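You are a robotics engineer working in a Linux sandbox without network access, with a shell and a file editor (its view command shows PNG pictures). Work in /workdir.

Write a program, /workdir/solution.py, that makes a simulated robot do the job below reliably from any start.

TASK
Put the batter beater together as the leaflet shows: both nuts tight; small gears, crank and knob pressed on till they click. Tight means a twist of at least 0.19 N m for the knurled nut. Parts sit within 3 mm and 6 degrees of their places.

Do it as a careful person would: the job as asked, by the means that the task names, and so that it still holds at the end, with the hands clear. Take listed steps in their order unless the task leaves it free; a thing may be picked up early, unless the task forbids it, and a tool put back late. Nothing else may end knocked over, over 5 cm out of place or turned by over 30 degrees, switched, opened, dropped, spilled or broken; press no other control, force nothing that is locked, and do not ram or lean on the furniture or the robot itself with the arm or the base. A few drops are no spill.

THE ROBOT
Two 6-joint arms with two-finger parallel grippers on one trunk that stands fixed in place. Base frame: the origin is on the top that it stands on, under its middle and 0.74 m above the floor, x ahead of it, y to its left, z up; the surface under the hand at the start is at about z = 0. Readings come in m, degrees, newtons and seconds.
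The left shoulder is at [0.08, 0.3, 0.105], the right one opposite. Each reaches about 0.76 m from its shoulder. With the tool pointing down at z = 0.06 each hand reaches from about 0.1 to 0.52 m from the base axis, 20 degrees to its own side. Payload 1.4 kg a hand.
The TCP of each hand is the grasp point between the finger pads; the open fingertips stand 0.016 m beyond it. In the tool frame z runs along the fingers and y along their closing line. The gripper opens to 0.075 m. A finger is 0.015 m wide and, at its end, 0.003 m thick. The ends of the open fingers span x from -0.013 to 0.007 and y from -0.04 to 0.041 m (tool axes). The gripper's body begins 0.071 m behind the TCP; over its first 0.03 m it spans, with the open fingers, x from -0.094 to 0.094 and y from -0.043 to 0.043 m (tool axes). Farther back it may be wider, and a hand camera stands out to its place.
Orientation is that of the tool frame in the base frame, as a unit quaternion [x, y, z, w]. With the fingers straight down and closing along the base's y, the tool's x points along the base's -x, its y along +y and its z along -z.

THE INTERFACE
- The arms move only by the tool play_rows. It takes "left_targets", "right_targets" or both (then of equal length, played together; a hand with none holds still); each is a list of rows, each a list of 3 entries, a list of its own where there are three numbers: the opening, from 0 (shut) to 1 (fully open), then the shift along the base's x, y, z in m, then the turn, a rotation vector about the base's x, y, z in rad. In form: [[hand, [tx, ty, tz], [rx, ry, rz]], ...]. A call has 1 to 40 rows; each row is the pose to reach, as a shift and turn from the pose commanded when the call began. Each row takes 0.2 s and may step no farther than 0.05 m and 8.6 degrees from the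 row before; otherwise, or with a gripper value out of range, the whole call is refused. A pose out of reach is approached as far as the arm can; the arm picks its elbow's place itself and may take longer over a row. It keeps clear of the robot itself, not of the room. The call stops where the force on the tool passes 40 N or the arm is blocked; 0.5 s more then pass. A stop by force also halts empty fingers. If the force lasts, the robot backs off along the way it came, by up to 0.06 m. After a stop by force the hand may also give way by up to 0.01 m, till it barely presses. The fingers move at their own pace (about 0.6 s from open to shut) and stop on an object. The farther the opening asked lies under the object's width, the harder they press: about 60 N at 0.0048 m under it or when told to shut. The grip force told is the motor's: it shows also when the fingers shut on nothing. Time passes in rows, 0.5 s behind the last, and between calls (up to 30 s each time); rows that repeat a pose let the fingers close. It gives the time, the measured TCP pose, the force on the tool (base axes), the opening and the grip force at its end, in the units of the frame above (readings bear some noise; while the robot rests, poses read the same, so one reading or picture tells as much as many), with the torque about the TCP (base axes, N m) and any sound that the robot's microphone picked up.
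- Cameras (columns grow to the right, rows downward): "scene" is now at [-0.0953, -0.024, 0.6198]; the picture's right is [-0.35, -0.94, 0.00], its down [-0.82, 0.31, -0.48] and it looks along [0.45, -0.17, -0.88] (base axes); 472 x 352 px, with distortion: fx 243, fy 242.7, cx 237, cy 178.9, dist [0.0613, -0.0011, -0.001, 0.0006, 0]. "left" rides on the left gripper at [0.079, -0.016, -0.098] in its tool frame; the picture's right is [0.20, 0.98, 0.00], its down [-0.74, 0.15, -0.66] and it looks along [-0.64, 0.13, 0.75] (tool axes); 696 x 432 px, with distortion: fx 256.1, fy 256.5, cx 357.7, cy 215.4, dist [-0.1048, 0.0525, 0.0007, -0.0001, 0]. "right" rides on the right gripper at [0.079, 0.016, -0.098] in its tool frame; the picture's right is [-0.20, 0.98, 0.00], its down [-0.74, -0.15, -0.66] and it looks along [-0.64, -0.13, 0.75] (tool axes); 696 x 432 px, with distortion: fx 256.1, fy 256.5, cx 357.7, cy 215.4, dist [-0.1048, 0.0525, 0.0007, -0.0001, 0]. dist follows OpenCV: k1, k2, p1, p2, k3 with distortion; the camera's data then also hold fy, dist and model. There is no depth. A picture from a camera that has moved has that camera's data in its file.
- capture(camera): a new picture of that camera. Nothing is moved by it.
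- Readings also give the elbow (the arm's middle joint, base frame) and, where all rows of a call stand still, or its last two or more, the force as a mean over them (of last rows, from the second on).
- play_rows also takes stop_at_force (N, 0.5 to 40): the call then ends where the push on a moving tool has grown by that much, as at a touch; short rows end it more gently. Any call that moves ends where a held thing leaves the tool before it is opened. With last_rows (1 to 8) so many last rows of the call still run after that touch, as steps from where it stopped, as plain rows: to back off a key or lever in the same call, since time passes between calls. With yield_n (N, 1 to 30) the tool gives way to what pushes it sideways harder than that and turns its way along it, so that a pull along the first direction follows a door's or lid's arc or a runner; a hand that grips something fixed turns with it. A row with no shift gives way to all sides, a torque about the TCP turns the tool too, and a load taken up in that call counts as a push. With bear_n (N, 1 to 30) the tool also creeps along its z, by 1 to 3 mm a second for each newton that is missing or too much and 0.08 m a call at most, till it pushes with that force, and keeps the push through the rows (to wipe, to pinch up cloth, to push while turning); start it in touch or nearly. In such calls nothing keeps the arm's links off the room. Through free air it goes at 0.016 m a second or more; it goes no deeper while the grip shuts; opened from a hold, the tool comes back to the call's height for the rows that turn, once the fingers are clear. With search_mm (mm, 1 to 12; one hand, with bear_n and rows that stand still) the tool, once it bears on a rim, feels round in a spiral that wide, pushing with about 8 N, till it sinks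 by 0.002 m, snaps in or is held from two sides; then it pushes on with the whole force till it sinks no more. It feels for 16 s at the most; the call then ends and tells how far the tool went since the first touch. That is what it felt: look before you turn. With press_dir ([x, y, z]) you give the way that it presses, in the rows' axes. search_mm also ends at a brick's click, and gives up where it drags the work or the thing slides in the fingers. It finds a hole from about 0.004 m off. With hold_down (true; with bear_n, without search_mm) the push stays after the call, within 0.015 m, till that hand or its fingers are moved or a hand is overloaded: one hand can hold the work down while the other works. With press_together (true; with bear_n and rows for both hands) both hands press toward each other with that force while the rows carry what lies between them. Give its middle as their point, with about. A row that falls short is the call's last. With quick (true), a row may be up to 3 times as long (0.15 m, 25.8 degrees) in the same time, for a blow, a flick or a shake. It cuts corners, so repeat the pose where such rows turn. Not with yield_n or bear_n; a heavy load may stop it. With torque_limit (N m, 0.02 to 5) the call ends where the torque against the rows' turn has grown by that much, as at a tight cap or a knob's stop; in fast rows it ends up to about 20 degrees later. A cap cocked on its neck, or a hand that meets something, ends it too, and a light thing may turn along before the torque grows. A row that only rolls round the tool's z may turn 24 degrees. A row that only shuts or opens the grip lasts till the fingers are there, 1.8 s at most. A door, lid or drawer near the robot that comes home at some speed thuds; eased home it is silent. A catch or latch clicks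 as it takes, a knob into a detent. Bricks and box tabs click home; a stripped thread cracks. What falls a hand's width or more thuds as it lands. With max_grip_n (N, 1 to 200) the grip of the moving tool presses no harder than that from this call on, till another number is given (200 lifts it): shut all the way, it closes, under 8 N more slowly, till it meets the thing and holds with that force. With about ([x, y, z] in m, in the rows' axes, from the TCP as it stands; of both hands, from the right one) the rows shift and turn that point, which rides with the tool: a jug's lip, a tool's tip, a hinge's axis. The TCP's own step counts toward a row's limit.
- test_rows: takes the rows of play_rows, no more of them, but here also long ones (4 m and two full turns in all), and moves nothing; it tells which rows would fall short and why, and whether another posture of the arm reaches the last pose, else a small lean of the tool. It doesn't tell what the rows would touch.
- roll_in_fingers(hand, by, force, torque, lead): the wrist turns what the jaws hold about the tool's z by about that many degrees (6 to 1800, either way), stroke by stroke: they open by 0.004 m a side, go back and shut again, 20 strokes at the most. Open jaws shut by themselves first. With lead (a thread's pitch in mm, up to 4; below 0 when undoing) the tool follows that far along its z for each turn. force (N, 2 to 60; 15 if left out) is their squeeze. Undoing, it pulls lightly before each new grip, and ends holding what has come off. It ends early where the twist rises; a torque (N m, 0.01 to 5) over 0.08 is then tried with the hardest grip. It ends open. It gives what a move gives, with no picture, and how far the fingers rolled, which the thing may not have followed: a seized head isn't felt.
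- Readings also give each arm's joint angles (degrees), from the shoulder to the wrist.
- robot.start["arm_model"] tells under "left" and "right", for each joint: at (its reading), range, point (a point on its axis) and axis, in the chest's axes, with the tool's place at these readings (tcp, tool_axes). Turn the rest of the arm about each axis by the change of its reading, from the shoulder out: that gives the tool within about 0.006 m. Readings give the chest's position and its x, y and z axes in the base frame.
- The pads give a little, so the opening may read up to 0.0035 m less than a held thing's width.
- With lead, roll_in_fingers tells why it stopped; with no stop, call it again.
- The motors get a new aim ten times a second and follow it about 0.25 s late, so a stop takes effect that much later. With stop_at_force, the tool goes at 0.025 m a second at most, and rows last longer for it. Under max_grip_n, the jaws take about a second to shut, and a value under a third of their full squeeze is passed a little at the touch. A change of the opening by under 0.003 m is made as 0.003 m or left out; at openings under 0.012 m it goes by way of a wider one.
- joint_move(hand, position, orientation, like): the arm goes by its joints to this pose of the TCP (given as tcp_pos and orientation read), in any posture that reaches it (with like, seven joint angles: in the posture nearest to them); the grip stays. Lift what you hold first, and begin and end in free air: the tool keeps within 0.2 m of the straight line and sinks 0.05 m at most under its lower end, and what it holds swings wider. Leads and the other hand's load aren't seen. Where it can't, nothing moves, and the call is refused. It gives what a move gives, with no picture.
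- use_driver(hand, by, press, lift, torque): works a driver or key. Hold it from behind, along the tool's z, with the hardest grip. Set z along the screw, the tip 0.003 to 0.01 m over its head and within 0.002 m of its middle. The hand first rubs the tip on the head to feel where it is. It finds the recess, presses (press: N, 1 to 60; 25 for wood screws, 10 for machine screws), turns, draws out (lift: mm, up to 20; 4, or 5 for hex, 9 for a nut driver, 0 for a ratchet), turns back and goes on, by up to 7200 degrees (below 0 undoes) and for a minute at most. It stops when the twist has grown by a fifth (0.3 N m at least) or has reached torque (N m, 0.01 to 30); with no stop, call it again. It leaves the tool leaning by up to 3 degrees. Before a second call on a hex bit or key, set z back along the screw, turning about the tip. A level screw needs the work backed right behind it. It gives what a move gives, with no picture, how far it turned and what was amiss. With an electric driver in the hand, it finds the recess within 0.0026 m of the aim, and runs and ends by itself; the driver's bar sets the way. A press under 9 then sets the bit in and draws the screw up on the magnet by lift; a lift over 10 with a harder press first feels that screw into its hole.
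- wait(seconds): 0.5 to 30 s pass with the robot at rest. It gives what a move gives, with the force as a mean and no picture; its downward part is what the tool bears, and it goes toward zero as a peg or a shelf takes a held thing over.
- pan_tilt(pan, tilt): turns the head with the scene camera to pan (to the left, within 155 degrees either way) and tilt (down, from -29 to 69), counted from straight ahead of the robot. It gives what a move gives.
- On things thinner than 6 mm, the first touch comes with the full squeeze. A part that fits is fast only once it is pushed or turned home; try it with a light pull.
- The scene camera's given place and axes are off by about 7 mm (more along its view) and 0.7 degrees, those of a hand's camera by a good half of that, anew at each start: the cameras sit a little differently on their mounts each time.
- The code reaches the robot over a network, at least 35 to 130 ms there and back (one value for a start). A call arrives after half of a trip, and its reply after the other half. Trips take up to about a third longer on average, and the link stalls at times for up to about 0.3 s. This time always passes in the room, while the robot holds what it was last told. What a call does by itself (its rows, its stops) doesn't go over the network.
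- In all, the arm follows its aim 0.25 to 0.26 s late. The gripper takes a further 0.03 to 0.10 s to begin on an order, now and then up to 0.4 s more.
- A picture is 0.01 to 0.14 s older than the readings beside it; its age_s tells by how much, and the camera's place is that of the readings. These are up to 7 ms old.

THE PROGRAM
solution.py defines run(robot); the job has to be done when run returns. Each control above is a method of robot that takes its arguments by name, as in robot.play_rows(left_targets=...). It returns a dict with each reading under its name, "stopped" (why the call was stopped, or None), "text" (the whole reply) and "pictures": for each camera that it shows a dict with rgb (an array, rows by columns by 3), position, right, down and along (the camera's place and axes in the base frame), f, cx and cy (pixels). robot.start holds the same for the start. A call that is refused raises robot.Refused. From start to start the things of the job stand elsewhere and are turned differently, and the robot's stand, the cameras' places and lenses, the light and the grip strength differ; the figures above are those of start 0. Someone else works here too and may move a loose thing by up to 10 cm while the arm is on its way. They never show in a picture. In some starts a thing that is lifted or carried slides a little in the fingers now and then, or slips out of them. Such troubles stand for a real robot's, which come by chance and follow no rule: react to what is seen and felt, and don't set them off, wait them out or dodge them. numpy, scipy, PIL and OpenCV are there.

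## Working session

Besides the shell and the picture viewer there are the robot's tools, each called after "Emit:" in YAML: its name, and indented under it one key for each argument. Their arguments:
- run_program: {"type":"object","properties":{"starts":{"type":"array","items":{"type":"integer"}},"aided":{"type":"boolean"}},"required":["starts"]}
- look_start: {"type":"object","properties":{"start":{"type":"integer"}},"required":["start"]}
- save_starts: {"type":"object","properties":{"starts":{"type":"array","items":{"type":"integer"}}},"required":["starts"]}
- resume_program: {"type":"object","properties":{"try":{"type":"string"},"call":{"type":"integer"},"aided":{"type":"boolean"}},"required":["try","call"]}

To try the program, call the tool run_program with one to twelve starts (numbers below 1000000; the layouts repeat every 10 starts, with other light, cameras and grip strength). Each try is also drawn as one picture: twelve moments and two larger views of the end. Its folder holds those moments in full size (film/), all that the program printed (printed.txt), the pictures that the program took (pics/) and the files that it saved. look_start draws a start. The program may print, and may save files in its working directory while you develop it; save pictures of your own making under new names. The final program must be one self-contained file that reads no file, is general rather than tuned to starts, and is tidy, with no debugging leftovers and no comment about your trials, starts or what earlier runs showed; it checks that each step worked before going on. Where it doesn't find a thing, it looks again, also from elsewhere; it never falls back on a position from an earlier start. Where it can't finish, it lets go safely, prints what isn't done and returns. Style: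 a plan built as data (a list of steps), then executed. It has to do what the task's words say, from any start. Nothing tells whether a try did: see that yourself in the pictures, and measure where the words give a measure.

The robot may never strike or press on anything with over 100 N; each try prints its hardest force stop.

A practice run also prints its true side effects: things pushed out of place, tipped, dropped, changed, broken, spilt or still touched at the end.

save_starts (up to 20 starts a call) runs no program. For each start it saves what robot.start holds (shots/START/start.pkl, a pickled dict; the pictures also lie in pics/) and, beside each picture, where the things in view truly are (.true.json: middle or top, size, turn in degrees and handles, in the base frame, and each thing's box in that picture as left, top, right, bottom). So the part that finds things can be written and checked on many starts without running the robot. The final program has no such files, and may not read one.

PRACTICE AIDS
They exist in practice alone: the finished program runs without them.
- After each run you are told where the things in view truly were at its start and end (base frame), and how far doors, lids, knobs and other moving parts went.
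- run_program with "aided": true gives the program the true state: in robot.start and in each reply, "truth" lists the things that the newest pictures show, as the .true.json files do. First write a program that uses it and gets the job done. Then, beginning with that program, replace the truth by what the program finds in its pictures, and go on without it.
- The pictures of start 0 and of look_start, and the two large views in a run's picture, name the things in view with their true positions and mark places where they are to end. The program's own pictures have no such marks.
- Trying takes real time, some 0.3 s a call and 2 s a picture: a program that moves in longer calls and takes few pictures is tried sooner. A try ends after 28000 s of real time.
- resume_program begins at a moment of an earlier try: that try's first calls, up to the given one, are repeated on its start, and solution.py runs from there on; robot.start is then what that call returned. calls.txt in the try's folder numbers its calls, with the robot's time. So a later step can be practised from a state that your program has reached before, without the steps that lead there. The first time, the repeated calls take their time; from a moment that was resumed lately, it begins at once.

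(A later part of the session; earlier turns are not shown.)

```bash
cd /workdir; cat src/g_room.py src/i_planning.py
```

```text
# ---------------------------------------------------------------- the room, and keeping clear of it

MAST = np.array([(-0.1, 0, z, 0.05) for z in np.arange(0, 0.7, 0.04)])
ARMS_APART = 0.025
PASSING = 0.025
LEVELS = np.array([0, 7.9, 17]) * MM


class Thing:
    """A thing in the room: lying loose, held in a hand, or in its place in the beater."""

    def __init__(self, kind, pose):
        self.kind, self.shape, self.pose = kind, SHAPES[kind], pose
        self.grip = self.base = self.seat = None

    @property
    def middle(self):
        return carry(self.pose, self.shape.middle)

    @property
    def cloud(self):
        return carry(self.pose, self.shape.cloud)

    def squared(self):
        """The pose that stands squarely on the table, the board or the plates' rest, if the thing about does."""
        up = Z * np.sign(self.pose[2, 2])
        pose = shift(self.middle) @ turn(np.cross(self.pose[:3, 2], up)) @ shift(-self.middle) @ self.pose
        pose[:3, :3] = Rotation.align_vectors([up, pose[:3, 0]], [Z, X], [np.inf, 1])[0].as_matrix()
        lowest = min(carry(pose, self.shape.cloud)[:, 2].min(), pose[2, 3])
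        pose[2, 3] += min(LEVELS - lowest, key=abs)
        change = (carry(pose, self.shape.cloud) - self.cloud)[:, 2]
        return pose if np.ptp(change) < 4.5 * MM and abs(change.mean()) < 3.6 * MM else None

    def loosely(self, fit, spread):
        """The thing's frame for a fit: free to slide, and also to tip unless it stands squarely."""
        pose, swing = self.squared(), spread / self.shape.radius
        spreads = [spread] * 3 + [swing] * 3 if pose is None else [spread, spread, 0.2 * MM, 0, 0, swing]
        return [shift(self.middle), fit.loose(spreads), shift(-self.middle) @ (self.pose if pose is None else pose)]

    def overlaps(self, other):
        """Whether two things that were found would fill the same place."""
        if other.grip is not None or "board" in (self.kind, other.kind):
            return False
        smaller, larger = sorted((self, other), key=lambda thing: thing.shape.radius)
        return np.mean(cKDTree(larger.cloud).query(smaller.cloud)[0] < 4 * MM) > 0.3


class Room:
    """What is known to stand on the table. Until it is surveyed, all of its height counts as taken."""

    def __init__(self, rig):
        self.rig, self.things, self.clutter = rig, [], np.zeros((0, 3))
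        self.level, self.far_side, self.rng = 0.175, 0.57, np.random.default_rng(0)

    def first(self, kind):
        return next((thing for thing in self.things if thing.kind == kind), None)

    def lacks(self, kind):
        return LOOKS[kind].count - sum(thing.kind == kind for thing in self.things)

    def floor(self, points):
        """Height of the table or the parts board under some points."""
        heights = np.full(points.shape[:-1], self.level, float)
        board = self.first("board")
        if board:
            inside = np.abs(carry(inv(board.pose), points)[..., :2]) < board.shape.cloud[:, :2].max(axis=0)
            heights[inside.all(axis=-1)] = LEVELS[1]
        return heights

    def resting(self, shape, pose):
        """The pose raised or lowered till the shape touches the floor."""
        points = carry(pose, shape.cloud)
        return shift(0, 0, (self.floor(points) - points[:, 2]).max()) @ pose

    def space(self, arm, without=(), besides=None, alone=False):
        """The free space for an arm, leaving out some things and adding some points."""
        clouds = [thing.cloud for thing in self.things if thing.grip is None and thing not in without]
        clouds += [self.clutter, [(9, 9, 9)]] + ([] if besides is None else [besides])
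        other = self.rig.other(arm)
        return Space(self, arm, np.vstack(clouds), None if alone else bulk(other, other.q))


def bulk(arm, q):
    """Coarse spheres, as rows of middle and radius, round an arm and what it holds."""
    middles, radii, _ = arm_spheres(arm.chain, q, arm.gap)
    spheres = np.c_[middles, radii][(radii > 13 * MM) | (np.arange(len(radii)) % 4 == 0)]
    if arm.load:
        points = carry(arm.chain.tool(q) @ arm.load.grip, arm.load.shape.sparse[::4])
        spheres = np.vstack([spheres, np.c_[points, np.zeros(len(points))]])
    return spheres


class Space:
    """Tells how far an arm stays from everything else, and finds it a way."""

    def __init__(self, room, arm, cloud, other):
        self.room, self.arm, self.tree = room, arm, cKDTree(cloud)
        self.robot, self.apart = MAST if other is None else np.vstack([MAST, other]), ARMS_APART

    def margins(self, q, gap, load=None):
        """For each joint vector, the room left above the floor and the room left to all else.

        A load is given as points in the tool's frame.
        """
        if not len(q):
            return np.zeros((2, 0))
        middles, radii, links = arm_spheres(self.arm.chain, q, gap)
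        coarse = (radii > 13 * MM) | (np.arange(len(radii)) % 4 == 0)
        hand, trunk = coarse & (links == 6), links < 2
        folded = np.linalg.norm(middles[:, hand, None] - middles[:, None, trunk], axis=-1) - radii[hand, None] - radii[trunk]
        others = self.robot
        if load is not None:
            middles = np.concatenate([middles, carry(self.arm.chain.tool(q), load)], axis=1)
            radii, links = np.r_[radii, np.zeros(len(load))], np.r_[links, np.full(len(load), 7)]
            coarse = np.r_[coarse, np.arange(len(load)) % 4 == 0]
            foot = np.linalg.norm(middles[:, links == 7, None] - middles[:, None, links == 0], axis=-1) - radii[links == 0]
            folded = np.minimum(folded, foot.min(axis=(1, 2), keepdims=True))
        apart = (cdist(middles[:, coarse].reshape(-1, 3), others[:, :3]) - others[:, 3]).min(axis=1).reshape(len(q), -1)
        nearest = np.minimum(self.tree.query(middles[:, links > 0], distance_upper_bound=0.075)[0],
                             self.room.far_side - middles[:, links > 0, 0]) - radii[links > 0]
        low = middles[:, links > 1, 2] - self.room.floor(middles[:, links > 1]) - radii[links > 1]
        wide = np.min([folded.min(axis=(1, 2)), (apart - radii[coarse]).min(axis=1) - self.apart, nearest.min(axis=1)], axis=0)
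        return np.minimum([low.min(axis=1), wide], 0.035)

    def clearance(self, q, load=None):
        """Room left round the arm for each joint vector; negative also where it is out of reach."""
        result, reached = np.full(len(q), -1.0), slack(q) > 0
        result[reached] = self.margins(q[reached], self.arm.gap, load).min(axis=0)
        return result

    def way(self, goal):
        """Joint vectors that lead from where the arm is to a goal, passing things at a safe distance."""
        arm, rng = self.arm, self.room.rng
        load = carry(arm.load.grip, arm.load.shape.sparse) if arm.load else None
        ends = np.array([arm.q, goal])
        tips, snug = arm.chain.tool(ends)[:, :3, 3], self.clearance(ends, load=load) - 3 * MM

        def spare(q):
            away = cdist(arm.chain.tool(q)[:, :3, 3], tips)
            return self.clearance(q, load=load) - np.minimum((snug + 0.15 * away).min(axis=1), PASSING)

        def passable(start, end):
            count = 3 + int(np.abs(end - start) @ REACHES / 0.015)
            line = np.linspace(start, end, count)[1:-1]
            return all((spare(line[first::4]) >= 0).all() for first in range(min(4, len(line))))

        if passable(*ends):
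            return [goal]
        raised = [q + np.array([0, -back, 0, -tip, 0, 0]) * DEG for q in ends for back in (6, 14, 25, 40) for tip in (0, 25)]
        around = np.array(raised)[rng.integers(len(raised), size=150)]
        blend = rng.random((150, 6)) * (rng.random((150, 6)) < 0.5)
        around += blend * (around[::-1] - around) + rng.standard_normal((150, 6)) * np.array([12, 12, 15, 15, 15, 20]) * DEG
        nodes = np.vstack([raised, around])
        nodes = np.vstack([ends, nodes[spare(nodes) > 3 * MM][:70]])
        costs = cdist(nodes * (REACHES + 0.1), nodes * (REACHES + 0.1)) + 0.03
        costs[0, 1], proven = np.inf, set()
        for _ in range(400):
            lengths, before = dijkstra(costs, indices=0, return_predecessors=True)
            if np.isinf(lengths[1]):
                break
            route = [1]
            while route[0]:
                route.insert(0, before[route[0]])
            for leg in set(zip(route, route[1:])) - proven:
                if not passable(*nodes[list(leg)]):
                    costs[leg] = np.inf
                    break
                proven.add(leg)
            else:
                return list(nodes[route[1:]])
        return None


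# ---------------------------------------------------------------- choosing grasps

ABOVE = 0.045
FIRMEST = 36.0
AWKWARD = 5.0


class Pinch:
    """A place where the fingers may take a part, in mm and degrees.

    bearing and roll turn the closing line from the part's y; span is the widest that the fingers pass as they leave;
    depths tell how far their tips go beyond the place; cost is how much worse than the part's best pinch it is.
    """

    def __init__(self, point, width, depths, bearing=0, roll=0, span=0, cost=0.0):
        self.frame = shift(np.array(point) * MM) @ turns(2, bearing * DEG) @ turns(0, roll * DEG)
        self.width, self.span = width * MM, max(span, width) * MM
        self.depths, self.cost = np.array(depths) * MM, cost


class Grasp:
    """One way of holding a part: the tool's pose in the part's frame, and the middle of the touch in the tool's."""

    def __init__(self, pinch, flip, pitch, depth):
        self.width, self.span, self.pitch = pinch.width, pinch.span, pitch
        self.touch = np.array([np.interp(depth, [0, 0.008, 0.012], [0.0005, -0.0029, -0.0046]), Gripper.MIDDLE[1], 0.016 - depth])
        self.pose = pinch.frame @ turns(2, flip) @ turns(1, np.pi - pitch) @ shift(-self.touch)
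        self.cost = pinch.cost + 0.1 * (pinch.depths.max() - depth) / MM + 0.4 * pitch ** 2


class Part:
    """How a kind of part is handled: its weight, the turns that leave it looking the same, and its pinches."""

    def __init__(self, kind, weight, copies, *pinches, reversible=False):
        self.shape, self.weight, self.pinches = SHAPES[kind], weight, pinches
        self.turns = turns(2, np.arange(copies) * 2 * np.pi / copies)
        if reversible:
            self.turns = np.vstack([self.turns, self.turns @ shift(self.shape.height * Z) @ turns(1, np.pi)])

    def grasps(self):
        """The grasps in which nothing but the fingers' faces meets the part."""
        skin, grasps = cKDTree(self.shape.cloud), []
        for pinch in self.pinches:
            spheres = gripper(pinch.width + 5 * MM).spheres
            margin = spheres[:, 3] + np.interp(-spheres[:, 2], [-0.012, 0.06], [0, 5 * MM])
            for flip in (0,) if self.shape.is_round else (0, np.pi):
                for pitch, depth in itertools.product(np.arange(-140, 141, 10) * DEG, pinch.depths):
                    grasp = Grasp(pinch, flip, pitch, depth)
                    if (skin.query(carry(grasp.pose, spheres[:, :3]))[0] > margin).all():
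                        grasps.append(grasp)
        return grasps

    def tools(self, pose):
        """The tool's poses for each look-alike turn of the part and each grasp."""
        return pose @ self.turns[:, None] @ np.array([grasp.pose for grasp in self.grasps])


def rim_pinch(bearing):
    return Pinch((-66.3 * np.sin(bearing * DEG), 66.3 * np.cos(bearing * DEG), 72), 2, (11,), bearing, span=8, cost=abs(bearing) / 60)


ROUND = 24
PARTS = {kind: Part(kind, *details, reversible=kind == "sleeve") for kind, details in {
    "pot": (2.0, 2, *map(rim_pinch, (-35, -20, 0, 20, 35))),
    "beater": (0.3, ROUND, Pinch((0, 0, 83), 11.7, (4, 8)), Pinch((0, 0, 104), 5.8, (3, 7), cost=0.6),
               Pinch((0, 0, 30), 42, (12,), cost=4.0)),
    "bridge": (1.7, 2, *(Pinch((x, 0, 4), 44, (2, 4, 7), cost=x / 30) for x in (0, 20, 45))),
    "small gear": (0.1, ROUND, Pinch((0, 0, 14.2), 14.8, (2, 3.5))),
    "drive gear": (1.2, ROUND, Pinch((0, 0, 25), 17.8, (4, 7, 11))),
    "sleeve": (0.05, ROUND, Pinch((0, 0, 12), 15.2, (4, 7))),
    "cover": (1.0, 2, *(Pinch((x, 0, 3.7), 50, (2, 4, 7), cost=x / 30) for x in (0, 20, 45))),
    "nut": (0.4, ROUND, Pinch((0, 0, 7.6), 24.3, (3,))),
    "crank": (0.9, 1, Pinch((0, 0, 7), 21.4, (4, 7)), Pinch((22, 0, 6), 14, (4, 7), cost=0.3),
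              Pinch((58, 0, 22), 5.8, (4, 7), 90, cost=1.0), *(Pinch((28, 0, 5.5), 11.1, (4,), roll=roll) for roll in (90, -90))),
    "knob": (0.1, ROUND, Pinch((0, 0, 29), 25.4, (4, 8), cost=0.4), Pinch((0, 0, 12), 17.6, (4, 7), span=25.4)),
}.items()}


def station_costs(space, part, pose, rise, leaving):
    """How awkward it is to have a part at a pose and so far above it, for each look-alike turn and each grasp."""
    tools, chain = part.tools(pose), space.arm.chain
    costs = np.full(tools.shape[:2], np.inf)
    usable = (np.abs(tools[..., 2, 1]) < 0.55) & (slack(chain.solve(tools)) > 1.5 * DEG)
    if not usable.any():
        return costs
    low, high = chain.solve(tools[usable]), chain.reach(shift(rise * Z) @ tools[usable])
    leaning = angle_between(chain.tool(high)[:, :3, 2], tools[usable][:, :3, 2])
    found = (1.2 * np.exp(-np.minimum(slack(low), slack(high)) / (6 * DEG)) + leaning / (3 * DEG)
             + 0.3 * (low[:, 4] / (60 * DEG)) ** 2 + 0.15 * (low[:, 5] / (90 * DEG)) ** 2)
    found[slack(high) <= 0] = np.inf
    gaps = np.array([grasp.span if leaving else grasp.width for grasp in part.grasps])[np.nonzero(usable)[1]] + 6 * MM
    for q, gap in itertools.product((low, high), np.unique(gaps)):
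        some = np.isfinite(found) & (gaps == gap)
        under, beside = space.margins(q[some], gap)
        found[some] += np.where(np.minimum(under, beside) > -1.2 * MM, 2.5 * np.exp(-beside / (4 * MM)) + np.exp(-under / (1.5 * MM)), np.inf)
    costs[usable] = found
    return costs


def pressing_costs(arm, part, pose):
    """How badly each look-alike turn and grasp suits a firm push along the part's axis: by the strain on the wrist."""
    q = arm.chain.solve(part.tools(pose))
    frames = arm.chain.frames(q)
    levers = [np.cross(frames[..., joint, :3, axis], pose[:3, 3] - frames[..., joint, :3, 3])[..., 2] for joint, axis in enumerate(JOINT_AXES)]
    strain = -FIRMEST * np.stack(levers, axis=-1) / STIFFNESS
    return np.nan_to_num(np.linalg.norm(strain[..., 3:], axis=-1) / (25 * DEG)) + 3 * (slack(q + strain) < 0)


def strokes(costs):
    """For each turn and grasp of a round part: the cost and the angle of the best clockwise stroke that starts there."""
    worst = np.maximum.accumulate([np.roll(costs, steps, axis=0) for steps in range(15)])
    totals = worst + 20 / (np.arange(15) + 1)[:, None, None]
    return totals.min(axis=0) - 2, totals.argmin(axis=0) * 2 * np.pi / ROUND


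class Carry:
    """A way to take a part to a pose: the arm, the grasp, and the look-alike turn of the part to which that refers."""

    def __init__(self, arm, part, start_costs, end, end_costs):
        totals = start_costs.min(axis=0) + end_costs.min(axis=0) + [grasp.cost for grasp in part.grasps]
        best = totals.argmin()
        start_turn, end_turn = (part.turns[costs[:, best].argmin()] for costs in (start_costs, end_costs))
        self.arm, self.grasp, self.cost, self.end, self.last = arm, copy.copy(part.grasps[best]), totals[best], end, True
        self.grasp.pose, self.relabel = end_turn @ self.grasp.pose, start_turn @ inv(end_turn)


def stopovers(room, thing):
    """Poses in which a thing could rest on the bare table, with room round it and within easy reach of both arms."""
    grid = table_grid(((0.12, -0.3), (0.46, 0.4)), 0, 0.015).reshape(-1, 3)
    others = np.vstack([other.cloud for other in room.things if other is not thing] + [room.clutter])
    others, shape = cKDTree(others[:, :2]), thing.shape
    merit = np.minimum(others.query(grid[:, :2])[0], 0.075)
    merit -= 0.12 * np.linalg.norm(grid - room.first("stand").middle * [1, 0.5, 0], axis=1)
    for _ in range(3):
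        spot = grid[merit.argmax()]
        merit[np.linalg.norm(grid - spot, axis=1) < 0.09] = -np.inf
        for rest in LOOKS[thing.kind].rests:
            count = 1 if shape.is_round and rest[2, 2] > 0.99 else 0 if rest[2, 2] < -0.99 else 7
            for swing in turns(2, np.arange(count) * 2 * np.pi / 7):
                pose = room.resting(shape, shift(spot) @ swing @ rest @ shift(-shape.middle))
                if others.query(carry(pose, shape.sparse)[:, :2])[0].min() > 0.012:
                    yield pose


def plan_carry(room, thing, seat, travel, fastening):
    """The best way to take a thing to its seat, or else to a stopover from where that is easier."""
    part, arms = PARTS[thing.kind], list(room.rig.arms.values())
    spaces = {arm: room.space(arm, [thing], alone=True) for arm in arms}
    picks = {arm: station_costs(spaces[arm], part, thing.pose, ABOVE, False) for arm in arms}
    seats = {arm: station_costs(spaces[arm], part, seat, travel + HOVER, True) for arm in arms}
    if fastening == "press":
        seats = {arm: seats[arm] + 0.3 * pressing_costs(arm, part, seat) for arm in arms}
    if fastening == "screw":
        seats = {arm: strokes(seats[arm])[0] for arm in arms}
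    best = min((Carry(arm, part, picks[arm], seat, seats[arm]) for arm in arms), key=lambda way: way.cost)
    for pose in stopovers(room, thing) if best.cost > AWKWARD else ():
        stops = {arm: station_costs(spaces[arm], part, pose, ABOVE, False) for arm in arms}
        way = min((Carry(arm, part, picks[arm], pose, stops[arm]) for arm in arms), key=lambda way: way.cost)
        way.cost = 1 + 0.6 * way.cost + min(Carry(arm, part, stops[arm], seat, seats[arm]).cost for arm in arms)
        if way.cost < best.cost:
            best, way.last = way, False
    return best


def viewpoints(space, points, solids, eyes, distances):
    """Joint vectors, best first, from which an arm's camera sees some points, across the sight of other eyes."""
    arm, rng, middle, count = space.arm, space.room.rng, points.mean(axis=0), 8000
    distance, height = rng.uniform(*distances, count), rng.uniform(12, 70, count) * DEG
    cameras = turns(2, rng.uniform(-np.pi, np.pi, count)) @ turns(1, np.pi / 2 + height)
    sights = cameras[:, :3, 2].copy()
    cameras = (cameras @ turns(2, rng.uniform(-np.pi, np.pi, count)) @ turns(0, rng.uniform(-30, 5, count) * DEG)
               @ turns(1, rng.uniform(-38, 38, count) * DEG))
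    cameras[:, :3, 3] = middle - distance[:, None] * sights
    q = arm.chain.solve(cameras @ inv(arm.chain.mount))
    q, cameras, sights, distance = (values[slack(q) > 6 * DEG] for values in (q, cameras, sights, distance))
    merit = -0.25 * np.abs(q - arm.q) @ REACHES - distance / distances[0] + 0.8 * sights[:, 2]
    for eye in eyes:
        merit -= 1.5 * (unit(sights[:, :2]) @ unit((middle - eye)[:2])) ** 2
    merit += 3 * arm.lens.shows(arm.lens.pixels(carry(inv(cameras), points)), 25).mean(axis=1)
    order = np.argsort(-merit)[:700]
    order = order[space.clearance(q[order]) > 14 * MM][:120]
    for k in order:
        fingers = moved_solids(gripper(arm.gap).solids, cameras[k] @ inv(arm.chain.mount))
        merit[k] -= 4 * hidden(cameras[k, :3, 3], points, np.concatenate([solids, fingers])).mean()
    return q[order[np.argsort(-merit[order])]]
```

```bash
cd /workdir; cat src/a_geometry.py src/b2_shapes.py src/c_kinematics.py
```

```text
"""Puts the batter beater together as its leaflet shows.

The arms are first calibrated from their own pictures. Every part has a small solid model whose
outline is fitted to the pictures; one hand carries a part while the other hand's camera watches.
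Lengths are in metres and angles in radians unless a name or a comment says otherwise.
"""
import copy
import functools
import itertools

import cv2
import numpy as np
from scipy import ndimage
from scipy.sparse.csgraph import dijkstra
from scipy.spatial import ConvexHull, cKDTree
from scipy.spatial.distance import cdist
from scipy.spatial.transform import Rotation

MM = 0.001
DEG = np.pi / 180
X, Y, Z = np.eye(3)
HANDS = ("left", "right")


class Trouble(Exception):
    """A step did not work out; the text says why."""


# ---------------------------------------------------------------- geometry

def unit(v):
    return v / np.maximum(np.linalg.norm(v, axis=-1, keepdims=True), 1e-12)


def shift(x, y=None, z=None):
    """The pose that only translates, by a vector or by three numbers."""
    pose = np.eye(4)
    pose[:3, 3] = x if y is None else (x, y, z)
    return pose


def turn(vector):
    """The pose that only rotates, by a rotation vector."""
    pose = np.eye(4)
    pose[:3, :3] = cv2.Rodrigues(np.asarray(vector, float))[0]
    return pose


def turns(axis, angles):
    """Rotations about coordinate axis 0, 1 or 2 as a stack of poses."""
    angles = np.asarray(angles, float)
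    poses = np.broadcast_to(np.eye(4), angles.shape + (4, 4)).copy()
    i, j = (axis + 1) % 3, (axis + 2) % 3
    poses[..., i, i] = poses[..., j, j] = np.cos(angles)
    poses[..., j, i] = np.sin(angles)
    poses[..., i, j] = -poses[..., j, i]
    return poses


def inv(pose):
    return np.linalg.inv(pose)


def carry(pose, points):
    """Points given in a frame, expressed in that frame's parent."""
    points = np.asarray(points, float)
    origin = pose[..., None, :3, 3] if points.ndim > 1 else pose[..., :3, 3]
    return points @ pose[..., :3, :3].swapaxes(-1, -2) + origin


def rotation_of(pose):
    return Rotation.from_matrix(pose[..., :3, :3]).as_rotvec()


def angle_between(a, b):
    return np.arccos(np.clip(np.sum(unit(a) * unit(b), axis=-1), -1, 1))


def heading(vector):
    return np.arctan2(vector[..., 1], vector[..., 0])


def wrap(angle):
    return (angle + np.pi) % (2 * np.pi) - np.pi


def adjoint(pose):
    """Maps a twist (shift, then turn) in a frame to the twist in its parent."""
    result = np.zeros((6, 6))
    result[:3, :3] = result[3:, 3:] = pose[:3, :3]
    result[:3, 3:] = np.cross(pose[:3, 3], pose[:3, :3].T).T
    return result


def rod(radius, low, high, tip=0.0, **how):
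    """A cylinder, with a chamfer of the given height at its top."""
    top = [(radius, high - tip), (radius - min(tip, 1.4), high)] if tip else [(radius, high)]
    return Round([(radius, low)] + top, **how)


def hole(radius, low, high, at=(0, 0), unseen=()):
    return Round([(radius, low), (radius, high)], at, kind="hole", unseen=unseen)


def plate(length, width, corner, low, high, at=(0, 0), **how):
    return rod(corner, low, high, at=at, half=(length / 2 - corner, width / 2 - corner), **how)


POSTS = ((92.2, 0), (-92.2, 0))
SHAFTS = ((32.5, 0), (-32.5, 0))
CRANK_PIN = (58, 0)
SHAPES = {
    "stand": Shape(plate(229.7, 134.4, 30, 3, 14.5),
                   *(Round([(5.8, 14.5), (5.8, 110.7), (4.8, 111.7), (2.85, 111.7), (2.85, 162.3), (1.6, 164.3)], at)
                     for at in POSTS)),
    "pot": Shape(Round([(67.3, 0), (67.3, 83), (66.9, 84.3)], kind="wall", unseen=(1,)), rod(64, 0, 3, kind="room"),
                 *(rod(2.45, 3, 59, 2.5, at=at) for at in SHAFTS),
                 *(plate(46, 27.9, 7, 67.7, 81, (side * 84.7, 0)) for side in (1, -1)),
                 *(hole(6.4, 67.7, 81, at) for at in POSTS)),
    "beater": Shape(Round([(5.85, 0), (5.85, 90), (4.9, 91), (2.9, 91), (2.9, 111.2), (1.5, 113.7)]),
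                    Round([(12, 1), (21, 15), (21, 42), (10, 60)], kind="room")),
    "bridge": Shape(plate(212, 44, 12.3, 0, 8), rod(3.7, 8, 22.5, 2),
                    *(hole(3.15, 0, 8, at) for at in POSTS), *(hole(3, 0, 8, at) for at in SHAFTS)),
    "small gear": Shape(rod(7.4, 7, 18.3, 0.6, unseen=(0,)), rod(12, 0, 8, kind="room")),
    "drive gear": Shape(Round([(18.8, 0), (18.8, 7.4), (8.9, 7.4), (8.9, 34.3), (7.4, 35.8), (3.95, 35.8), (3.95, 44), (3, 45)],
                              unseen=(0,)), rod(22.5, 0, 7.4, kind="room")),
    "sleeve": Shape(rod(7.6, 0, 20.8), hole(4.1, 0, 20.8)),
    "cover": Shape(plate(212, 50, 12.7, 0, 7.4), hole(9, 0, 7.4), *(hole(3.65, 0, 7.4, at) for at in POSTS)),
    "nut": Shape(rod(12.15, 0, 11.7, 0.8), hole(3.1, 0, 11.7)),
    "crank": Shape(rod(10.7, 0, 13.3), plate(62, 14, 6, 0, 11.1, (35, 0)), rod(2.9, 11.1, 29.8, 1, at=CRANK_PIN),
                   hole(4.3, 0, 9, unseen=(1,))),
    "knob": Shape(Round([(9.1, 0), (8.6, 19.6), (11.2, 23), (12.7, 29), (12, 34), (8.1, 37.8), (3, 39)]),
                  hole(3.5, 0, 18, unseen=(1,))),
    "board": Shape(plate(279.6, 210, 1, 0, 7.9), *(rod(2.3, 7.9, 36, at=(96, y)) for y in (-30, 55))),
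}


class Look:
    """How a kind of thing shows on the table.

    outline is the share of its model's edges that a picture shows. colour is its brightness, redness and blueness
    against the table's, in logarithms; shiny things show by their edges. rests are the rotation vectors, in degrees,
    with which it can lie still, and perches the heights at which it may lie.
    """

    def __init__(self, count, outline, colour=None, rests=((0, 0, 0),), shiny=False, perches=(0,), seen_at=12):
        self.count, self.outline, self.colour, self.shiny = count, outline, colour and np.array(colour), shiny
        self.rests = [turn(np.array(rest) * DEG) for rest in rests]
        self.perches, self.seen_at = np.array(perches) * MM, seen_at * MM


BLACK = (-1.57, 0.05, -0.04)
UPRIGHT, OVERTURNED, ON_SIDE = (0, 0, 0), (180, 0, 0), (90, 0, 0)
LOOKS = {
    "stand": Look(1, 0.55, (-0.64, -0.41, -0.39)),
    "board": Look(1, 0.65, (-0.64, 0.39, -0.29)),
    "pot": Look(1, 0.4, shiny=True, seen_at=80),
    "cover": Look(1, 0.62, (-0.93, 1.28, -0.19), perches=(0, 17)),
    "bridge": Look(1, 0.58, (-0.37, 0.12, -0.11), perches=(0, 17)),
    "drive gear": Look(1, 0.37, (-0.94, 0.43, -1.26), (UPRIGHT, (112, 0, 0))),
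    "knob": Look(1, 0.42, (-0.75, 1.06, -0.13), (UPRIGHT, (82, 0, 0))),
    "sleeve": Look(2, 0.48, BLACK, (UPRIGHT, ON_SIDE)),
    "small gear": Look(2, 0.54, (0, 0.12, -0.125), (UPRIGHT, OVERTURNED, ON_SIDE)),
    "nut": Look(2, 0.55, (-0.2, 0.1, -0.07), (UPRIGHT, ON_SIDE), shiny=True),
    "beater": Look(2, 0.4, None, (UPRIGHT, (103, 0, 0)), shiny=True),
    "crank": Look(1, 0.4, (-0.25, 0.08, -0.06), (UPRIGHT, ON_SIDE, (-90, 0, 0)), shiny=True),
}
LARGE = ("stand", "board", "pot", "cover", "bridge")
SMALL = tuple(kind for kind in LOOKS if kind not in LARGE)


# ---------------------------------------------------------------- kinematics

JOINT_AXES = (2, 1, 1, 1, 0, 2)
LINKS = (shift(0.02, 0, 0), shift(0, 0, 0.264), shift(-0.06, 0, 0.245), shift(0, 0, 0.074), np.eye(4),
         shift(0.044, 0, 0.1663))
LOWEST = np.array([-140, -88, 2, -88, -88, -118]) * DEG
HIGHEST = np.array([140, 118, 175, 88, 88, 118]) * DEG
REACHES = np.array([0.45, 0.45, 0.4, 0.25, 0.18, 0.12])
STIFFNESS = np.array([80, 80, 80, 10, 10, 10.0])
FRICTION = np.array([0.4, 0.7, 0.55, 0.6, 0.5, 0.38]) * DEG
BACKLASH = np.array([0.15, 0, 0, 0, 0, 0.04]) * DEG
PLAY = np.array([0.07, 0.06, 0.06, 0.07, 0.08, 0.08]) * DEG
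SAG = np.array([0, 0.03, 0.08, 0.2, 0.58, 0]) * DEG
MASSES = ((1.2, 1, (0, 0, 0.13)), (0.9, 2, (-0.04, 0, 0.17)), (0.45, 3, (0, 0, 0.06)), (0.9, 5, (0.01, 0, 0.056)))
CAMERA_TURN = {"left": (-34.35, -27.97, 74.72), "right": (-29.49, -36.25, 96.84)}
LIMBS = ((0, (-0.04, -0.04, -0.105), (0.055, 0.04, 0.04)), (1, (-0.036, -0.05, -0.03), (0.036, 0.05, 0.1)),
         (1, (-0.033, -0.04, 0.1), (0.033, 0.04, 0.3)), (2, (-0.095, -0.036, -0.03), (0.0, 0.036, 0.06)),
         (2, (-0.092, -0.036, 0.06), (-0.028, 0.036, 0.275)), (3, (-0.035, -0.036, -0.03), (0.06, 0.036, 0.11)))


def joint_frames(base, angles):
    """The frame of each joint, then the tool's."""
    pose, frames = base, []
    for joint, (axis, link) in enumerate(zip(JOINT_AXES, LINKS)):
        frames.append(pose @ turns(axis, angles[..., joint]))
        pose = frames[-1] @ link
    return np.stack(frames + [pose], axis=-3)


def joint_angles(base, poses):
    """The joint angles that reach tool poses; not a number where the arm is too short."""
    wrist = inv(base) @ poses @ inv(LINKS[5])
    swing = heading(wrist[..., :3, 3])
    wrist = turns(2, -swing) @ wrist
    pitch = np.arctan2(wrist[..., 0, 2], wrist[..., 2, 2]) % (2 * np.pi)
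    lean = -np.arcsin(np.clip(wrist[..., 1, 2], -1, 1))
    roll = np.arctan2(wrist[..., 1, 0], wrist[..., 1, 1])
    out = wrist[..., 0, 3] - LINKS[0][0, 3] - LINKS[3][2, 3] * np.sin(pitch)
    up = wrist[..., 2, 3] - LINKS[3][2, 3] * np.cos(pitch)
    upper, fore = LINKS[1][2, 3], np.linalg.norm(LINKS[2][:3, 3])
    with np.errstate(invalid="ignore"):
        bend = np.arccos((out ** 2 + up ** 2 - upper ** 2 - fore ** 2) / (2 * upper * fore))
    shoulder = wrap(np.arctan2(out, up) - np.arctan2(fore * np.sin(bend), upper + fore * np.cos(bend)))
    elbow = bend - np.arctan2(LINKS[2][0, 3], LINKS[2][2, 3])
    return np.stack([swing, shoulder, elbow, wrap(pitch - shoulder - elbow), lean, roll], axis=-1)


def jacobian(frames, point):
    """For each joint: the motion of a point that rides with the tool, and the tool's turn."""
    axes = frames[range(6), :3, JOINT_AXES]
    return np.hstack([np.cross(axes, point - frames[:6, :3, 3]), axes]).T


def gravity(q):
    """Torque of the arm's own weight at each joint."""
    frames = joint_frames(np.eye(4), q)
    torque = np.zeros(q.shape)
    for mass, link, middle in MASSES:
        middle = carry(frames[..., link, :, :], middle)
        for joint in range(1, link + 1):
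            frame = frames[..., joint, :3, :]
            moment = np.cross(middle - frame[..., 3], -9.81 * mass * Z)
            torque[..., joint] += np.sum(moment * frame[..., JOINT_AXES[joint]], axis=-1)
    return torque


def slack(q):
    """Angle left to the nearest joint limit or to a straight elbow; negative where out of reach."""
    left = np.minimum(np.minimum(q - LOWEST, HIGHEST - q).min(axis=-1), (q[..., 2] - 24 * DEG) / 2)
    return np.nan_to_num(left, nan=-1.0)


class Chain:
    """An arm as the robot reckons it from its motors' angles q, and as it truly is."""

    def __init__(self, hand):
        self.side = 1 if hand == "left" else -1
        self.base = self.read_base = shift(0.06, 0.3 * self.side, 0.105)
        self.mount = self.read_mount = turn(np.array(CAMERA_TURN[hand]) * DEG) @ shift(0, 0.00374, -0.1265)
        self.offsets, self.sag, self.trim = np.zeros(6), SAG, np.zeros(6)

    def motors(self, angles, place):
        """The motors' angles from a reading's seven rounded angles and its place of the tool."""
        q = (np.delete(angles, 2) - [0, 0, 0, 0, 90, 0]) * [-self.side, 1, 1, 1, -self.side, -self.side] * DEG
        frames = joint_frames(self.read_base, q)
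        moves = jacobian(frames, frames[6, :3, 3])[:3]
        return q + moves.T @ np.linalg.solve(moves @ moves.T + 0.005 * np.eye(3), place - frames[6, :3, 3])

    def read_pose(self, q):
        return joint_frames(self.read_base, q)[..., 6, :, :]

    def true_angles(self, q):
        return q + self.offsets + self.trim + self.sag * gravity(q)

    def frames(self, q):
        return joint_frames(self.base, self.true_angles(q))

    def tool(self, q):
        return self.frames(q)[..., 6, :, :]

    def solve(self, poses):
        """The motors' angles that truly reach tool poses."""
        q = joint_angles(self.base, poses) - self.offsets - self.trim
        return q - self.sag * gravity(q)

    def reach(self, poses, pivot=(0, 0, 0)):
        """Like solve, but the tool leans outward about a point of its frame where the wrist cannot bend far enough."""
        places = carry(poses, pivot)
        for _ in range(4):
            q = self.solve(poses)
            excess = np.clip(np.nan_to_num(q[..., 3] - HIGHEST[3] + 1.5 * DEG), 0, 1)
            swing = turns(2, np.nan_to_num(q[..., 0]))
            poses = swing @ turns(1, -0.8 * excess) @ swing.swapaxes(-1, -2) @ poses
            poses[..., :3, 3] += places - carry(poses, pivot)
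        return q


LIMB_SOLIDS = [(link, hull(box_corners(low, high))) for link, low, high in LIMBS]
LIMB_SPHERES = [(link, fill(low, high)) for link, low, high in LIMBS]
CAMERA_SOLID = hull(box_corners((-0.016, -0.016, -0.03), (0.016, 0.016, -0.002)))


def robot_solids(chains, picture):
    """Solids that cover both arms as they stood for a picture, but not the camera that took it."""
    solids = []
    for hand, chain in chains.items():
        frames = chain.frames(picture.joints[hand])
        tool = picture.pose @ inv(chain.mount) if hand == picture.camera else frames[6]
        solids += list(moved_solids(gripper(picture.gaps[hand]).solids, tool))
        solids += [moved_solids(solid, frames[link]) for link, solid in LIMB_SOLIDS]
        if hand != picture.camera:
            solids.append(moved_solids(CAMERA_SOLID, tool @ chain.mount))
    return np.array(solids)


def arm_spheres(chain, q, gap):
    """Middles and radii of spheres that cover an arm, and the link that each belongs to."""
    frames = chain.frames(q)
    groups = LIMB_SPHERES + [(6, gripper(gap).spheres)]
    middles = np.concatenate([carry(frames[..., link, :, :], spheres[:, :3]) for link, spheres in groups], axis=-2)
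    return (middles, np.concatenate([spheres[:, 3] for _, spheres in groups]),
            np.concatenate([np.full(len(spheres), link) for link, spheres in groups]))
```

```bash
cd /workdir; cat src/h_finding.py src/e_calibration.py
```

```text
# ---------------------------------------------------------------- finding things on the table

CELL = 2 * MM
TABLE = ((0.04, -0.72), (0.68, 0.64))


def table_grid(region, height, cell):
    grid = np.meshgrid(*(np.arange(low, high, cell) for low, high in zip(*region)), [height], indexing="ij")
    return np.stack(grid, axis=-1)[:, :, 0]


def table_features(picture):
    """For each pixel: its colour against the table's, and how near it is to an edge; nothing where the robot is."""
    logs = np.log(cv2.GaussianBlur(picture.rgb.astype(np.float32), (0, 0), 0.7) + 4)
    colours = np.dstack([logs.mean(axis=2), logs[..., 0] - logs[..., 1], logs[..., 2] - logs[..., 1]])
    softer = np.log(np.exp(logs) + 8)
    slope = np.sqrt(sum(cv2.Scharr(softer, -1, dx, 1 - dx) ** 2 for dx in (0, 1)).sum(axis=2)) / 32
    features = np.dstack([colours, cv2.GaussianBlur(np.clip((slope - 0.02) / 0.06, 0, 1), (0, 0), 1.5)])
    features[picture.covered(picture.blockers, 8)] = np.nan
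    pixels = picture.project(table_grid(((0.08, -0.65), (0.6, 0.5)), 0, 0.008).reshape(-1, 3))
    seen = sample(features, pixels[picture.shows(pixels)])[:, :3]
    seen = seen[(np.abs(seen[:, 1:] - [-0.11, 0.03]) < 0.13).all(axis=1)]
    if len(seen) < 100:
        return np.full_like(features, np.nan)
    table = np.median(seen, axis=0)
    for _ in range(5):
        table = np.average(seen, axis=0, weights=np.exp(-0.5 * np.sum(((seen - table) / [0.4, 0.03, 0.03]) ** 2, axis=1)))
    return features - np.float32([*table, 0])


def likeness(colours, colour):
    """From 0 to 1: how much these colours are like the given one."""
    spread = 0.045 + 0.25 * np.linalg.norm(colour[1:]) + 0.3 * (colour[0] < -1)
    return np.exp(-0.5 * np.sum(((colours[..., :3] - colour) / [0.4, spread, spread]) ** 2, axis=-1))


def presence(features, look):
    """From 0 to 1: how much these features speak for a thing with that look."""
    coloured = 0 if look.colour is None else likeness(features, look.colour)
    metallic = np.exp(-np.maximum(np.abs(features[..., 1:3] - [0.15, -0.12]).max(axis=-1) - 0.25, 0) / 0.15)
    glint = np.maximum(features[..., 3], np.clip((features[..., 0] - 0.1) / 0.2, 0, 1) * (features[..., 1] > 0.04))
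    return np.float32(np.maximum(coloured, look.shiny * metallic * glint))


def opened(image, width):
    """An image without its bright patches that are less than so many cells wide."""
    return cv2.morphologyEx(np.float32(image), cv2.MORPH_OPEN, cv2.getStructuringElement(cv2.MORPH_ELLIPSE, (width, width)))


def bulky(bare):
    """The cells of a view from above that belong to something much larger than a small part."""
    return ndimage.binary_dilation(opened(ndimage.binary_closing(bare < 0.5, iterations=2), 27), iterations=2)


def footprint(points):
    """Filters that average over a patch shaped like these points from above, and over a border round it."""
    reach = int(np.abs(points[:, :2]).max() / CELL) + 9
    patch = np.zeros((2 * reach + 1,) * 2, bool)
    patch[tuple((points[:, :2] / CELL).round().astype(int).T + reach)] = True
    patch = ndimage.binary_closing(patch, np.ones((3, 3)))
    gap = ndimage.distance_transform_edt(~patch)
    border = (gap > 2) & (gap < 8)
    return np.float32(patch / patch.sum()), np.float32(border / border.sum())


class Search:
    """Looks for things in a set of pictures whose poses are known."""

    def __init__(self, room, pictures, region=TABLE):
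        self.room, self.pictures, self.region = room, pictures, region
        self.top_views = {}
        for picture in pictures:
            if picture.features is None:
                picture.features = table_features(picture)

    def features_at(self, points):
        """What most pictures show at some points of the room."""
        stack = np.full((len(self.pictures),) + points.shape[:-1] + (4,), np.nan, np.float32)
        for layer, picture in zip(stack, self.pictures):
            pixels, sight = picture.project(points), picture.pose[:3, 3] - points
            seen = picture.shows(pixels) & (sight[..., 2] > 0.33 * np.linalg.norm(sight, axis=-1))
            layer[seen] = sample(picture.features, pixels[seen])
        count = np.isfinite(stack).sum(axis=0)
        stack.sort(axis=0)
        return np.nan_to_num(np.take_along_axis(stack, (count * [0.49, 0.49, 0.49, 0.3]).astype(int)[None], 0)[0]) * (count > 1)

    def top_view(self, height):
        if height not in self.top_views:
            self.top_views[height] = self.features_at(table_grid(self.region, height, CELL))
        return self.top_views[height]

    def bareness(self, features, points):
        """From 0 to 1: how much features seen at some points look like the bare table or board."""
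        table = likeness(features * np.float32([0.5, 1, 1, 1]), np.zeros(3))
        return np.maximum(table, likeness(features, LOOKS["board"].colour) * (self.room.floor(points) > 0))

    def hints(self, kind, limit):
        """Places where the view from above suggests a kind of thing: some rough poses for each."""
        look, shape = LOOKS[kind], SHAPES[kind]
        grid, view = table_grid(self.region, look.seen_at, CELL), self.top_view(look.seen_at)
        signs = presence(np.dstack([view[..., :3], opened(view[..., 3], 7)]), look)
        if kind == "pot":
            signs = np.maximum(view[..., 3], likeness(view, np.array(BLACK)))
        bare = self.bareness(view, grid)
        if kind in SMALL:
            signs[bulky(bare)] = 0
        for thing in self.room.things:
            if thing.kind != "board" and thing.grip is None:
                low = thing.cloud[thing.cloud[:, 2] < look.seen_at + 0.03, :2]
                taken = cKDTree(low).query(grid[..., :2], distance_upper_bound=5 * MM)[0] < 1
                signs[taken], bare[taken] = 0, 0.7
        against = np.float32((1 if kind == "pot" else 0.5) * signs + (0.4 if kind in SMALL else 0.2) * (1 - bare))
        answers, upper = [], shape.cloud[shape.cloud[:, 2] > look.seen_at - 15 * MM]
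        for rest in look.rests:
            count = 48 if kind in LARGE else 1 if shape.is_round and abs(rest[2, 2]) > 0.99 else 24
            poses = turns(2, np.arange(count) * 2 * np.pi / count) @ rest @ shift(-shape.middle)
            answers.append((poses, np.array([
                cv2.filter2D(signs, -1, patch, borderType=cv2.BORDER_CONSTANT) - cv2.filter2D(against, -1, border)
                for patch, border in (footprint(carry(pose, upper)) for pose in poses)])))
        best = np.max([strengths.max(axis=0) for _, strengths in answers], axis=0)
        for _ in range(limit):
            if best.max() < 0.1:
                return
            apart = np.linalg.norm(grid - grid.reshape(-1, 3)[best.argmax()], axis=-1)
            near, guesses = apart < np.clip(0.35 * shape.radius, 0.008, 0.016), []
            for poses, strengths in answers:
                chosen = np.argsort(-strengths[:, near].max(axis=1))[:1 if kind in LARGE else 3]
                for k in np.union1d(chosen, (chosen + len(poses) // 2) % len(poses)):
                    guesses.append(shift(grid[near][strengths[k, near].argmax()] * [1, 1, 0]) @ poses[k])
            yield guesses
            best[apart < max(0.6 * shape.radius, 0.02)] = 0

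    def best_views(self, point, count=8):
        """The pictures that show a point from nearest."""
        clear = [picture for picture in self.pictures if picture.shows(picture.project(point), 10)
                 and not hidden(picture.pose[:3, 3], point[None], picture.blockers)[0]]
        return sorted(clear, key=lambda picture: np.linalg.norm(picture.pose[:3, 3] - point))[:count]

    def trial(self, kind, pose, pictures, spread):
        """A fit of one thing that may move about its middle by the spreads given."""
        fit, middle = Fit(), carry(pose, SHAPES[kind].middle)
        for picture in pictures:
            fit.view(picture, [picture.pose])
        fit.thing(SHAPES[kind], [shift(middle), fit.loose(spread), shift(-middle) @ pose])
        for thing in self.room.things:
            if thing.kind in ("pot", "stand") and thing.grip is None:
                fit.thing(thing.shape, [thing.pose])
        return fit

    def examine(self, kind, poses):
        """Fits a thing's outline from each of some rough poses; gives the best one's merit and pose."""
        look, shape = LOOKS[kind], SHAPES[kind]
        lever = max(shape.radius, 0.02)
        spread = [4 * MM, 4 * MM, 2 * MM, 2 * MM / lever, 2 * MM / lever, 4 * MM / lever]
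        if kind in SMALL and np.ptp(self.room.floor(carry(poses[0], shape.cloud))) > 0:
            poses, spread[3:5] = poses[:1] + poses, [4.5 * MM / lever] * 2
        if not self.room.things:
            spread = [4 * MM, 4 * MM, 5 * MM, 1 * DEG, 1 * DEG, 2 * DEG]
        pictures = self.best_views(carry(poses[0], shape.middle) * [1, 1, 0] + look.seen_at * Z)
        if len(pictures) < 2:
            return 0.0, poses[0]
        fits = [self.trial(kind, shift(perch * Z) @ self.room.resting(shape, pose), pictures, spread)
                for pose in poses for perch in look.perches]
        scores = [fit.seek([0], np.arange(6), self.room.rng, 1500 if number < 2 else 600) for number, fit in enumerate(fits)]
        results = []
        for fit in (fits[k] for k in np.argsort(scores)[-3:]):
            fit = self.trial(kind, fit.pose(fit.things[0][1]), pictures, 1.5 * np.array(spread))
            fit.refine([0], (3, 2, 1.5))
            support, mass = fit.support(0)
            results.append((support * mass / (mass + 25), fit.pose(fit.things[0][1])))
        support, pose = max(results, key=lambda result: result[0])
        present = presence(self.features_at(carry(pose, shape.sparse)), look).mean()
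        return support / look.outline * min(0.5 + present, 1), pose

    def find(self, kinds):
        """Adds the things of these kinds that the room still lacks, the clearest first."""
        found = []
        for kind in filter(self.room.lacks, kinds):
            clear = []
            for poses in self.hints(kind, 24 if LOOKS[kind].shiny else 5):
                merit, pose = self.examine(kind, poses)
                thing = Thing(kind, pose)
                found.append((merit, thing))
                if merit > 0.95 and not any(map(thing.overlaps, clear)):
                    clear.append(thing)
                if len(clear) == self.room.lacks(kind):
                    break
        for merit, thing in sorted(found, key=lambda entry: -entry[0]):
            if merit > 0.55 and self.room.lacks(thing.kind) and not any(map(thing.overlaps, self.room.things)):
                self.room.things.append(thing)

    def clutter(self, landmarks):
        """Points on all that stands on the table besides the things that were found."""
        grid, view = table_grid(self.region, 12 * MM, CELL), self.top_view(12 * MM)
        taken = (bulky(self.bareness(view, grid)) & (self.room.floor(grid) == 0))[::3, ::3]
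        feet, brown = grid[::3, ::3][taken] * [1, 1, 0], likeness(view, LOOKS["board"].colour)[::3, ::3][taken] > 0.4
        apart = cKDTree(np.vstack([thing.cloud[:, :2] for thing in self.room.things])).query(feet[:, :2])[0]
        sheet = leaflet_plane(landmarks)
        rise = (feet[:, 0] - sheet[0] - sheet[1] * feet[:, 1]) / sheet[2]
        slopes = [feet + height * Z + (height - rise)[:, None] * sheet[2] * X for height in np.arange(0, 0.28, 0.007)]
        leaflets = np.vstack([slope[(rise > 0.05) & (rise < 0.08)] for slope in slopes] + [(feet + rise[:, None] * Z)[(rise > 0) & (apart > 0.045)]])
        columns = feet[(apart > 0.03) & (rise < -0.02), None] + np.arange(0.02, 0.11, 0.01)[:, None] * Z
        free = np.zeros(columns.shape[:2])
        for picture in self.pictures:
            bare = np.maximum(likeness(picture.features * np.float32([0.5, 1, 1, 1]), np.zeros(3)),
                              likeness(picture.features, LOOKS["board"].colour))
            free += sample(opened(bare > 0.5, 5), picture.project(columns)) > 0.5
        return thinned(np.vstack([feet[brown & (rise < 0)] + LEVELS[1] * Z, leaflets, columns[free < 2]]), 6 * MM)


def leaflet_plane(landmarks):
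    """The leaning leaflets' face as a, b and c in x = a + b y + c z."""
    high = landmarks[(landmarks[:, 2] > 0.03) & (landmarks[:, 0] > 0.45)]
    if len(high) < 30:
        return np.array([9, 0, 1])
    terms, weights = np.c_[np.ones(len(high)), high[:, 1:]], np.ones(len(high))
    for spread in np.geomspace(0.03, 0.002, 8):
        plane = np.linalg.lstsq(terms * weights[:, None], high[:, 0] * weights, rcond=None)[0]
        weights = 1 / (1 + ((terms @ plane - high[:, 0]) / spread) ** 2)
    return plane


# ---------------------------------------------------------------- calibration

class Landmarks:
    """Features matched between pairs of pictures, which tie the cameras' poses together."""

    def __init__(self, pictures, masks):
        sift = cv2.SIFT_create(900, contrastThreshold=0.02, enable_precise_upscale=True)
        self.rays, marks, self.pairs = [], [], []
        for picture, mask in zip(pictures, masks):
            points, found = sift.detectAndCompute(cv2.cvtColor(picture.rgb, cv2.COLOR_RGB2GRAY), np.uint8(~mask))
            found = np.ones((1, 128), np.float32) if found is None else found
            self.rays.append(unit(picture.rays([point.pt for point in points] or [(0, 0)])))
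            marks.append(np.sqrt(found / np.maximum(found.sum(axis=1, keepdims=True), 1)))
        for first, second in itertools.combinations(range(len(pictures)), 2):
            alike = marks[first] @ marks[second].T
            here, there = np.arange(len(alike)), alike.argmax(axis=1)
            best, mutual = alike[here, there], alike.argmax(axis=0)[there] == here
            alike[here, there] = 0
            good = mutual & (1 - best < 0.6 * (1 - alike.max(axis=1)))
            if good.sum() >= 10:
                self.pairs.append((first, second, here[good], there[good]))
        self.blur = 1.0
        self.agreeing = np.zeros(len(pictures))

    def crossing(self, pair, cameras):
        """For a pair's matches: both rays, the line between the cameras, and how far the rays miss, in pixels."""
        first, second, here, there = pair
        a, b = self.rays[first][here] @ cameras[first][:3, :3].T, self.rays[second][there] @ cameras[second][:3, :3].T
        between = cameras[second][:3, 3] - cameras[first][:3, 3]
        scale = 256 / np.sqrt(np.sum(np.cross(between, a) ** 2 + np.cross(between, b) ** 2, axis=1) + 1e-5)
        return a, b, between, scale, np.cross(a, b) @ between * scale

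    def __call__(self, fit):
        """Information and pull for a fit whose first views are these pictures."""
        cameras, twists = zip(*(fit.evaluate(frame) for _, frame in fit.views))
        twists = np.vstack([np.vstack([twist[:3] + np.cross(twist[3:].T, camera[:3, 3]).T, twist[3:]])
                            for camera, twist in zip(cameras, twists)])
        information, pull = np.zeros((len(twists), len(twists))), np.zeros(len(twists))
        self.agreeing[:] = 0
        for pair in self.pairs:
            a, b, between, scale, miss = self.crossing(pair, cameras)
            normal = np.cross(a, b)
            normal -= np.outer(normal @ unit(between), unit(between))
            slope = np.c_[-normal, np.cross(a, np.cross(b, between)), normal, np.cross(b, np.cross(between, a))]
            slope *= scale[:, None]
            weight = 0.3 / (self.blur ** 2 * (1 + (miss / self.blur) ** 2) ** 2) / np.sqrt(1 + len(miss) / 40)
            index = (6 * np.array(pair[:2])[:, None] + np.arange(6)).ravel()
            information[np.ix_(index, index)] += (slope.T * weight) @ slope
            pull[index] -= slope.T @ (weight * miss)
            self.agreeing[list(pair[:2])] += np.sum(np.abs(miss) < 1)
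        return twists.T @ information @ twists, twists.T @ pull

    def points(self, cameras):
        """Places in the room on which several pairs of pictures agree."""
        votes = {}
        for pair in self.pairs:
            a, b, between, _, miss = self.crossing(pair, cameras)
            normal = np.cross(a, b)
            depth = np.sum(np.cross(between, b) * normal, axis=1) / (np.sum(normal ** 2, axis=1) + 1e-9)
            good = (np.abs(miss) < 1) & (depth > 0.1) & (angle_between(a, b) > 12 * DEG)
            places = cameras[pair[0]][:3, 3] + depth[:, None] * a
            for here, there, place in zip(pair[2][good], pair[3][good], places[good]):
                votes.setdefault((pair[0], here), []).append(place)
                votes.setdefault((pair[1], there), []).append(place)
        found = [np.median(places, axis=0) for places in votes.values()
                 if len(places) > 1 and np.std(places, axis=0).max() < 3 * MM]
        return np.reshape(found, (-1, 3))


def arm_frame(chain, q, errors):
    """The tool's frame for a fit, with some loose factors at each joint."""
    frame = [chain.base]
    for axis, link, angle, loose in zip(JOINT_AXES, LINKS, chain.true_angles(q), errors):
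        frame += [turns(axis, angle), *loose, link]
    return frame


class Calibration(Fit):
    """Finds the arms' joint offsets, their cameras' mounts and the table's plane from a round of pictures."""

    def __init__(self, chains, pictures):
        super().__init__()
        self.chains, self.frames = chains, {}
        self.stance = [shift(0.35 * X), self.loose([0, 0, 3 * MM, 1 * DEG, 1 * DEG, 0]), shift(-0.35 * X)]
        self.feet = {hand: [*self.stance, chains[hand].base, self.loose([0.5 * MM] * 3 + [0.1 * DEG] * 2 + [0])] for hand in HANDS}
        self.offsets = {hand: [self.loose(2.5 * DEG, joint) for joint in range(6)] for hand in HANDS}
        self.sags = {hand: [self.loose(0.02 * DEG + 0.4 * SAG[joint], joint) for joint in range(6)] for hand in HANDS}
        self.mounts = {hand: [chains[hand].mount, self.loose([3 * MM, 3 * MM, 5 * MM] + [0.35 * DEG] * 3)] for hand in HANDS}
        for picture in pictures:
            if picture.camera not in HANDS:
                self.view(picture, [*self.stance, picture.pose, self.loose([10 * MM] * 3 + [1.2 * DEG] * 3)])
                continue
            hand, q = picture.camera, picture.joints[picture.camera]
            errors = [(offset, (sag[0] * torque, sag[1]), self.loose(PLAY[joint], joint))
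                      for joint, (offset, sag, torque) in enumerate(zip(self.offsets[hand], self.sags[hand], gravity(q)))]
            tool = self.feet[hand] + arm_frame(chains[hand], q, errors)[1:]
            self.view(picture, tool + self.mounts[hand])
            self.thing(gripper(picture.gaps[hand]), tool, 0.3, [picture])
        self.landmarks = Landmarks(pictures, [picture.covered(robot_solids(chains, picture), 14) for picture in pictures])

    def by_landmarks(self):
        """Ties the pictures to each other, and each hand's camera to its fingers."""
        for self.landmarks.blur in np.geomspace(40, 0.7, 14):
            self.refine([], (1,), self.landmarks)
        for hand in HANDS:
            fingers = [number for number, thing in enumerate(self.things) if thing[3][0].camera == hand]
            self.refine(fingers, (9, 5, 3), self.landmarks)
        self.refine(None, (3, 2, 1.5), self.landmarks)
        self.apply()

    def level_by(self, thing):
        """Tips the base frame so that a thing stands level on the table."""
        level = shift(*thing.pose[:2, 3], 0) @ turns(2, heading(thing.pose[:3, 0]))
        self.stance[0][:] = level @ inv(thing.pose) @ self.stance[0]
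        thing.pose = level
        self.apply()

    def by_things(self, things):
        """Ties the pictures to things that were found; those that stand level give the table's plane."""
        for thing in things:
            if thing not in self.frames:
                self.frames[thing] = thing.loosely(self, 2 * MM)
                self.thing(thing.shape, self.frames[thing], 0.5)
        self.refine(None, (4, 3, 2, 1.5), self.landmarks)
        for thing, frame in self.frames.items():
            thing.pose = self.pose(frame)
        self.apply()

    def apply(self):
        """Hands what is known so far to the arms and the pictures."""
        for hand, chain in self.chains.items():
            chain.base, chain.mount = self.pose(self.feet[hand]), self.pose(self.mounts[hand])
            chain.offsets = np.array([self.motion(offset).sum() for offset in self.offsets[hand]])
            chain.sag = SAG + [self.motion(sag).sum() for sag in self.sags[hand]]
        for picture, frame in self.views:
            picture.pose = self.pose(frame)
            picture.blockers = robot_solids(self.chains, picture)
```

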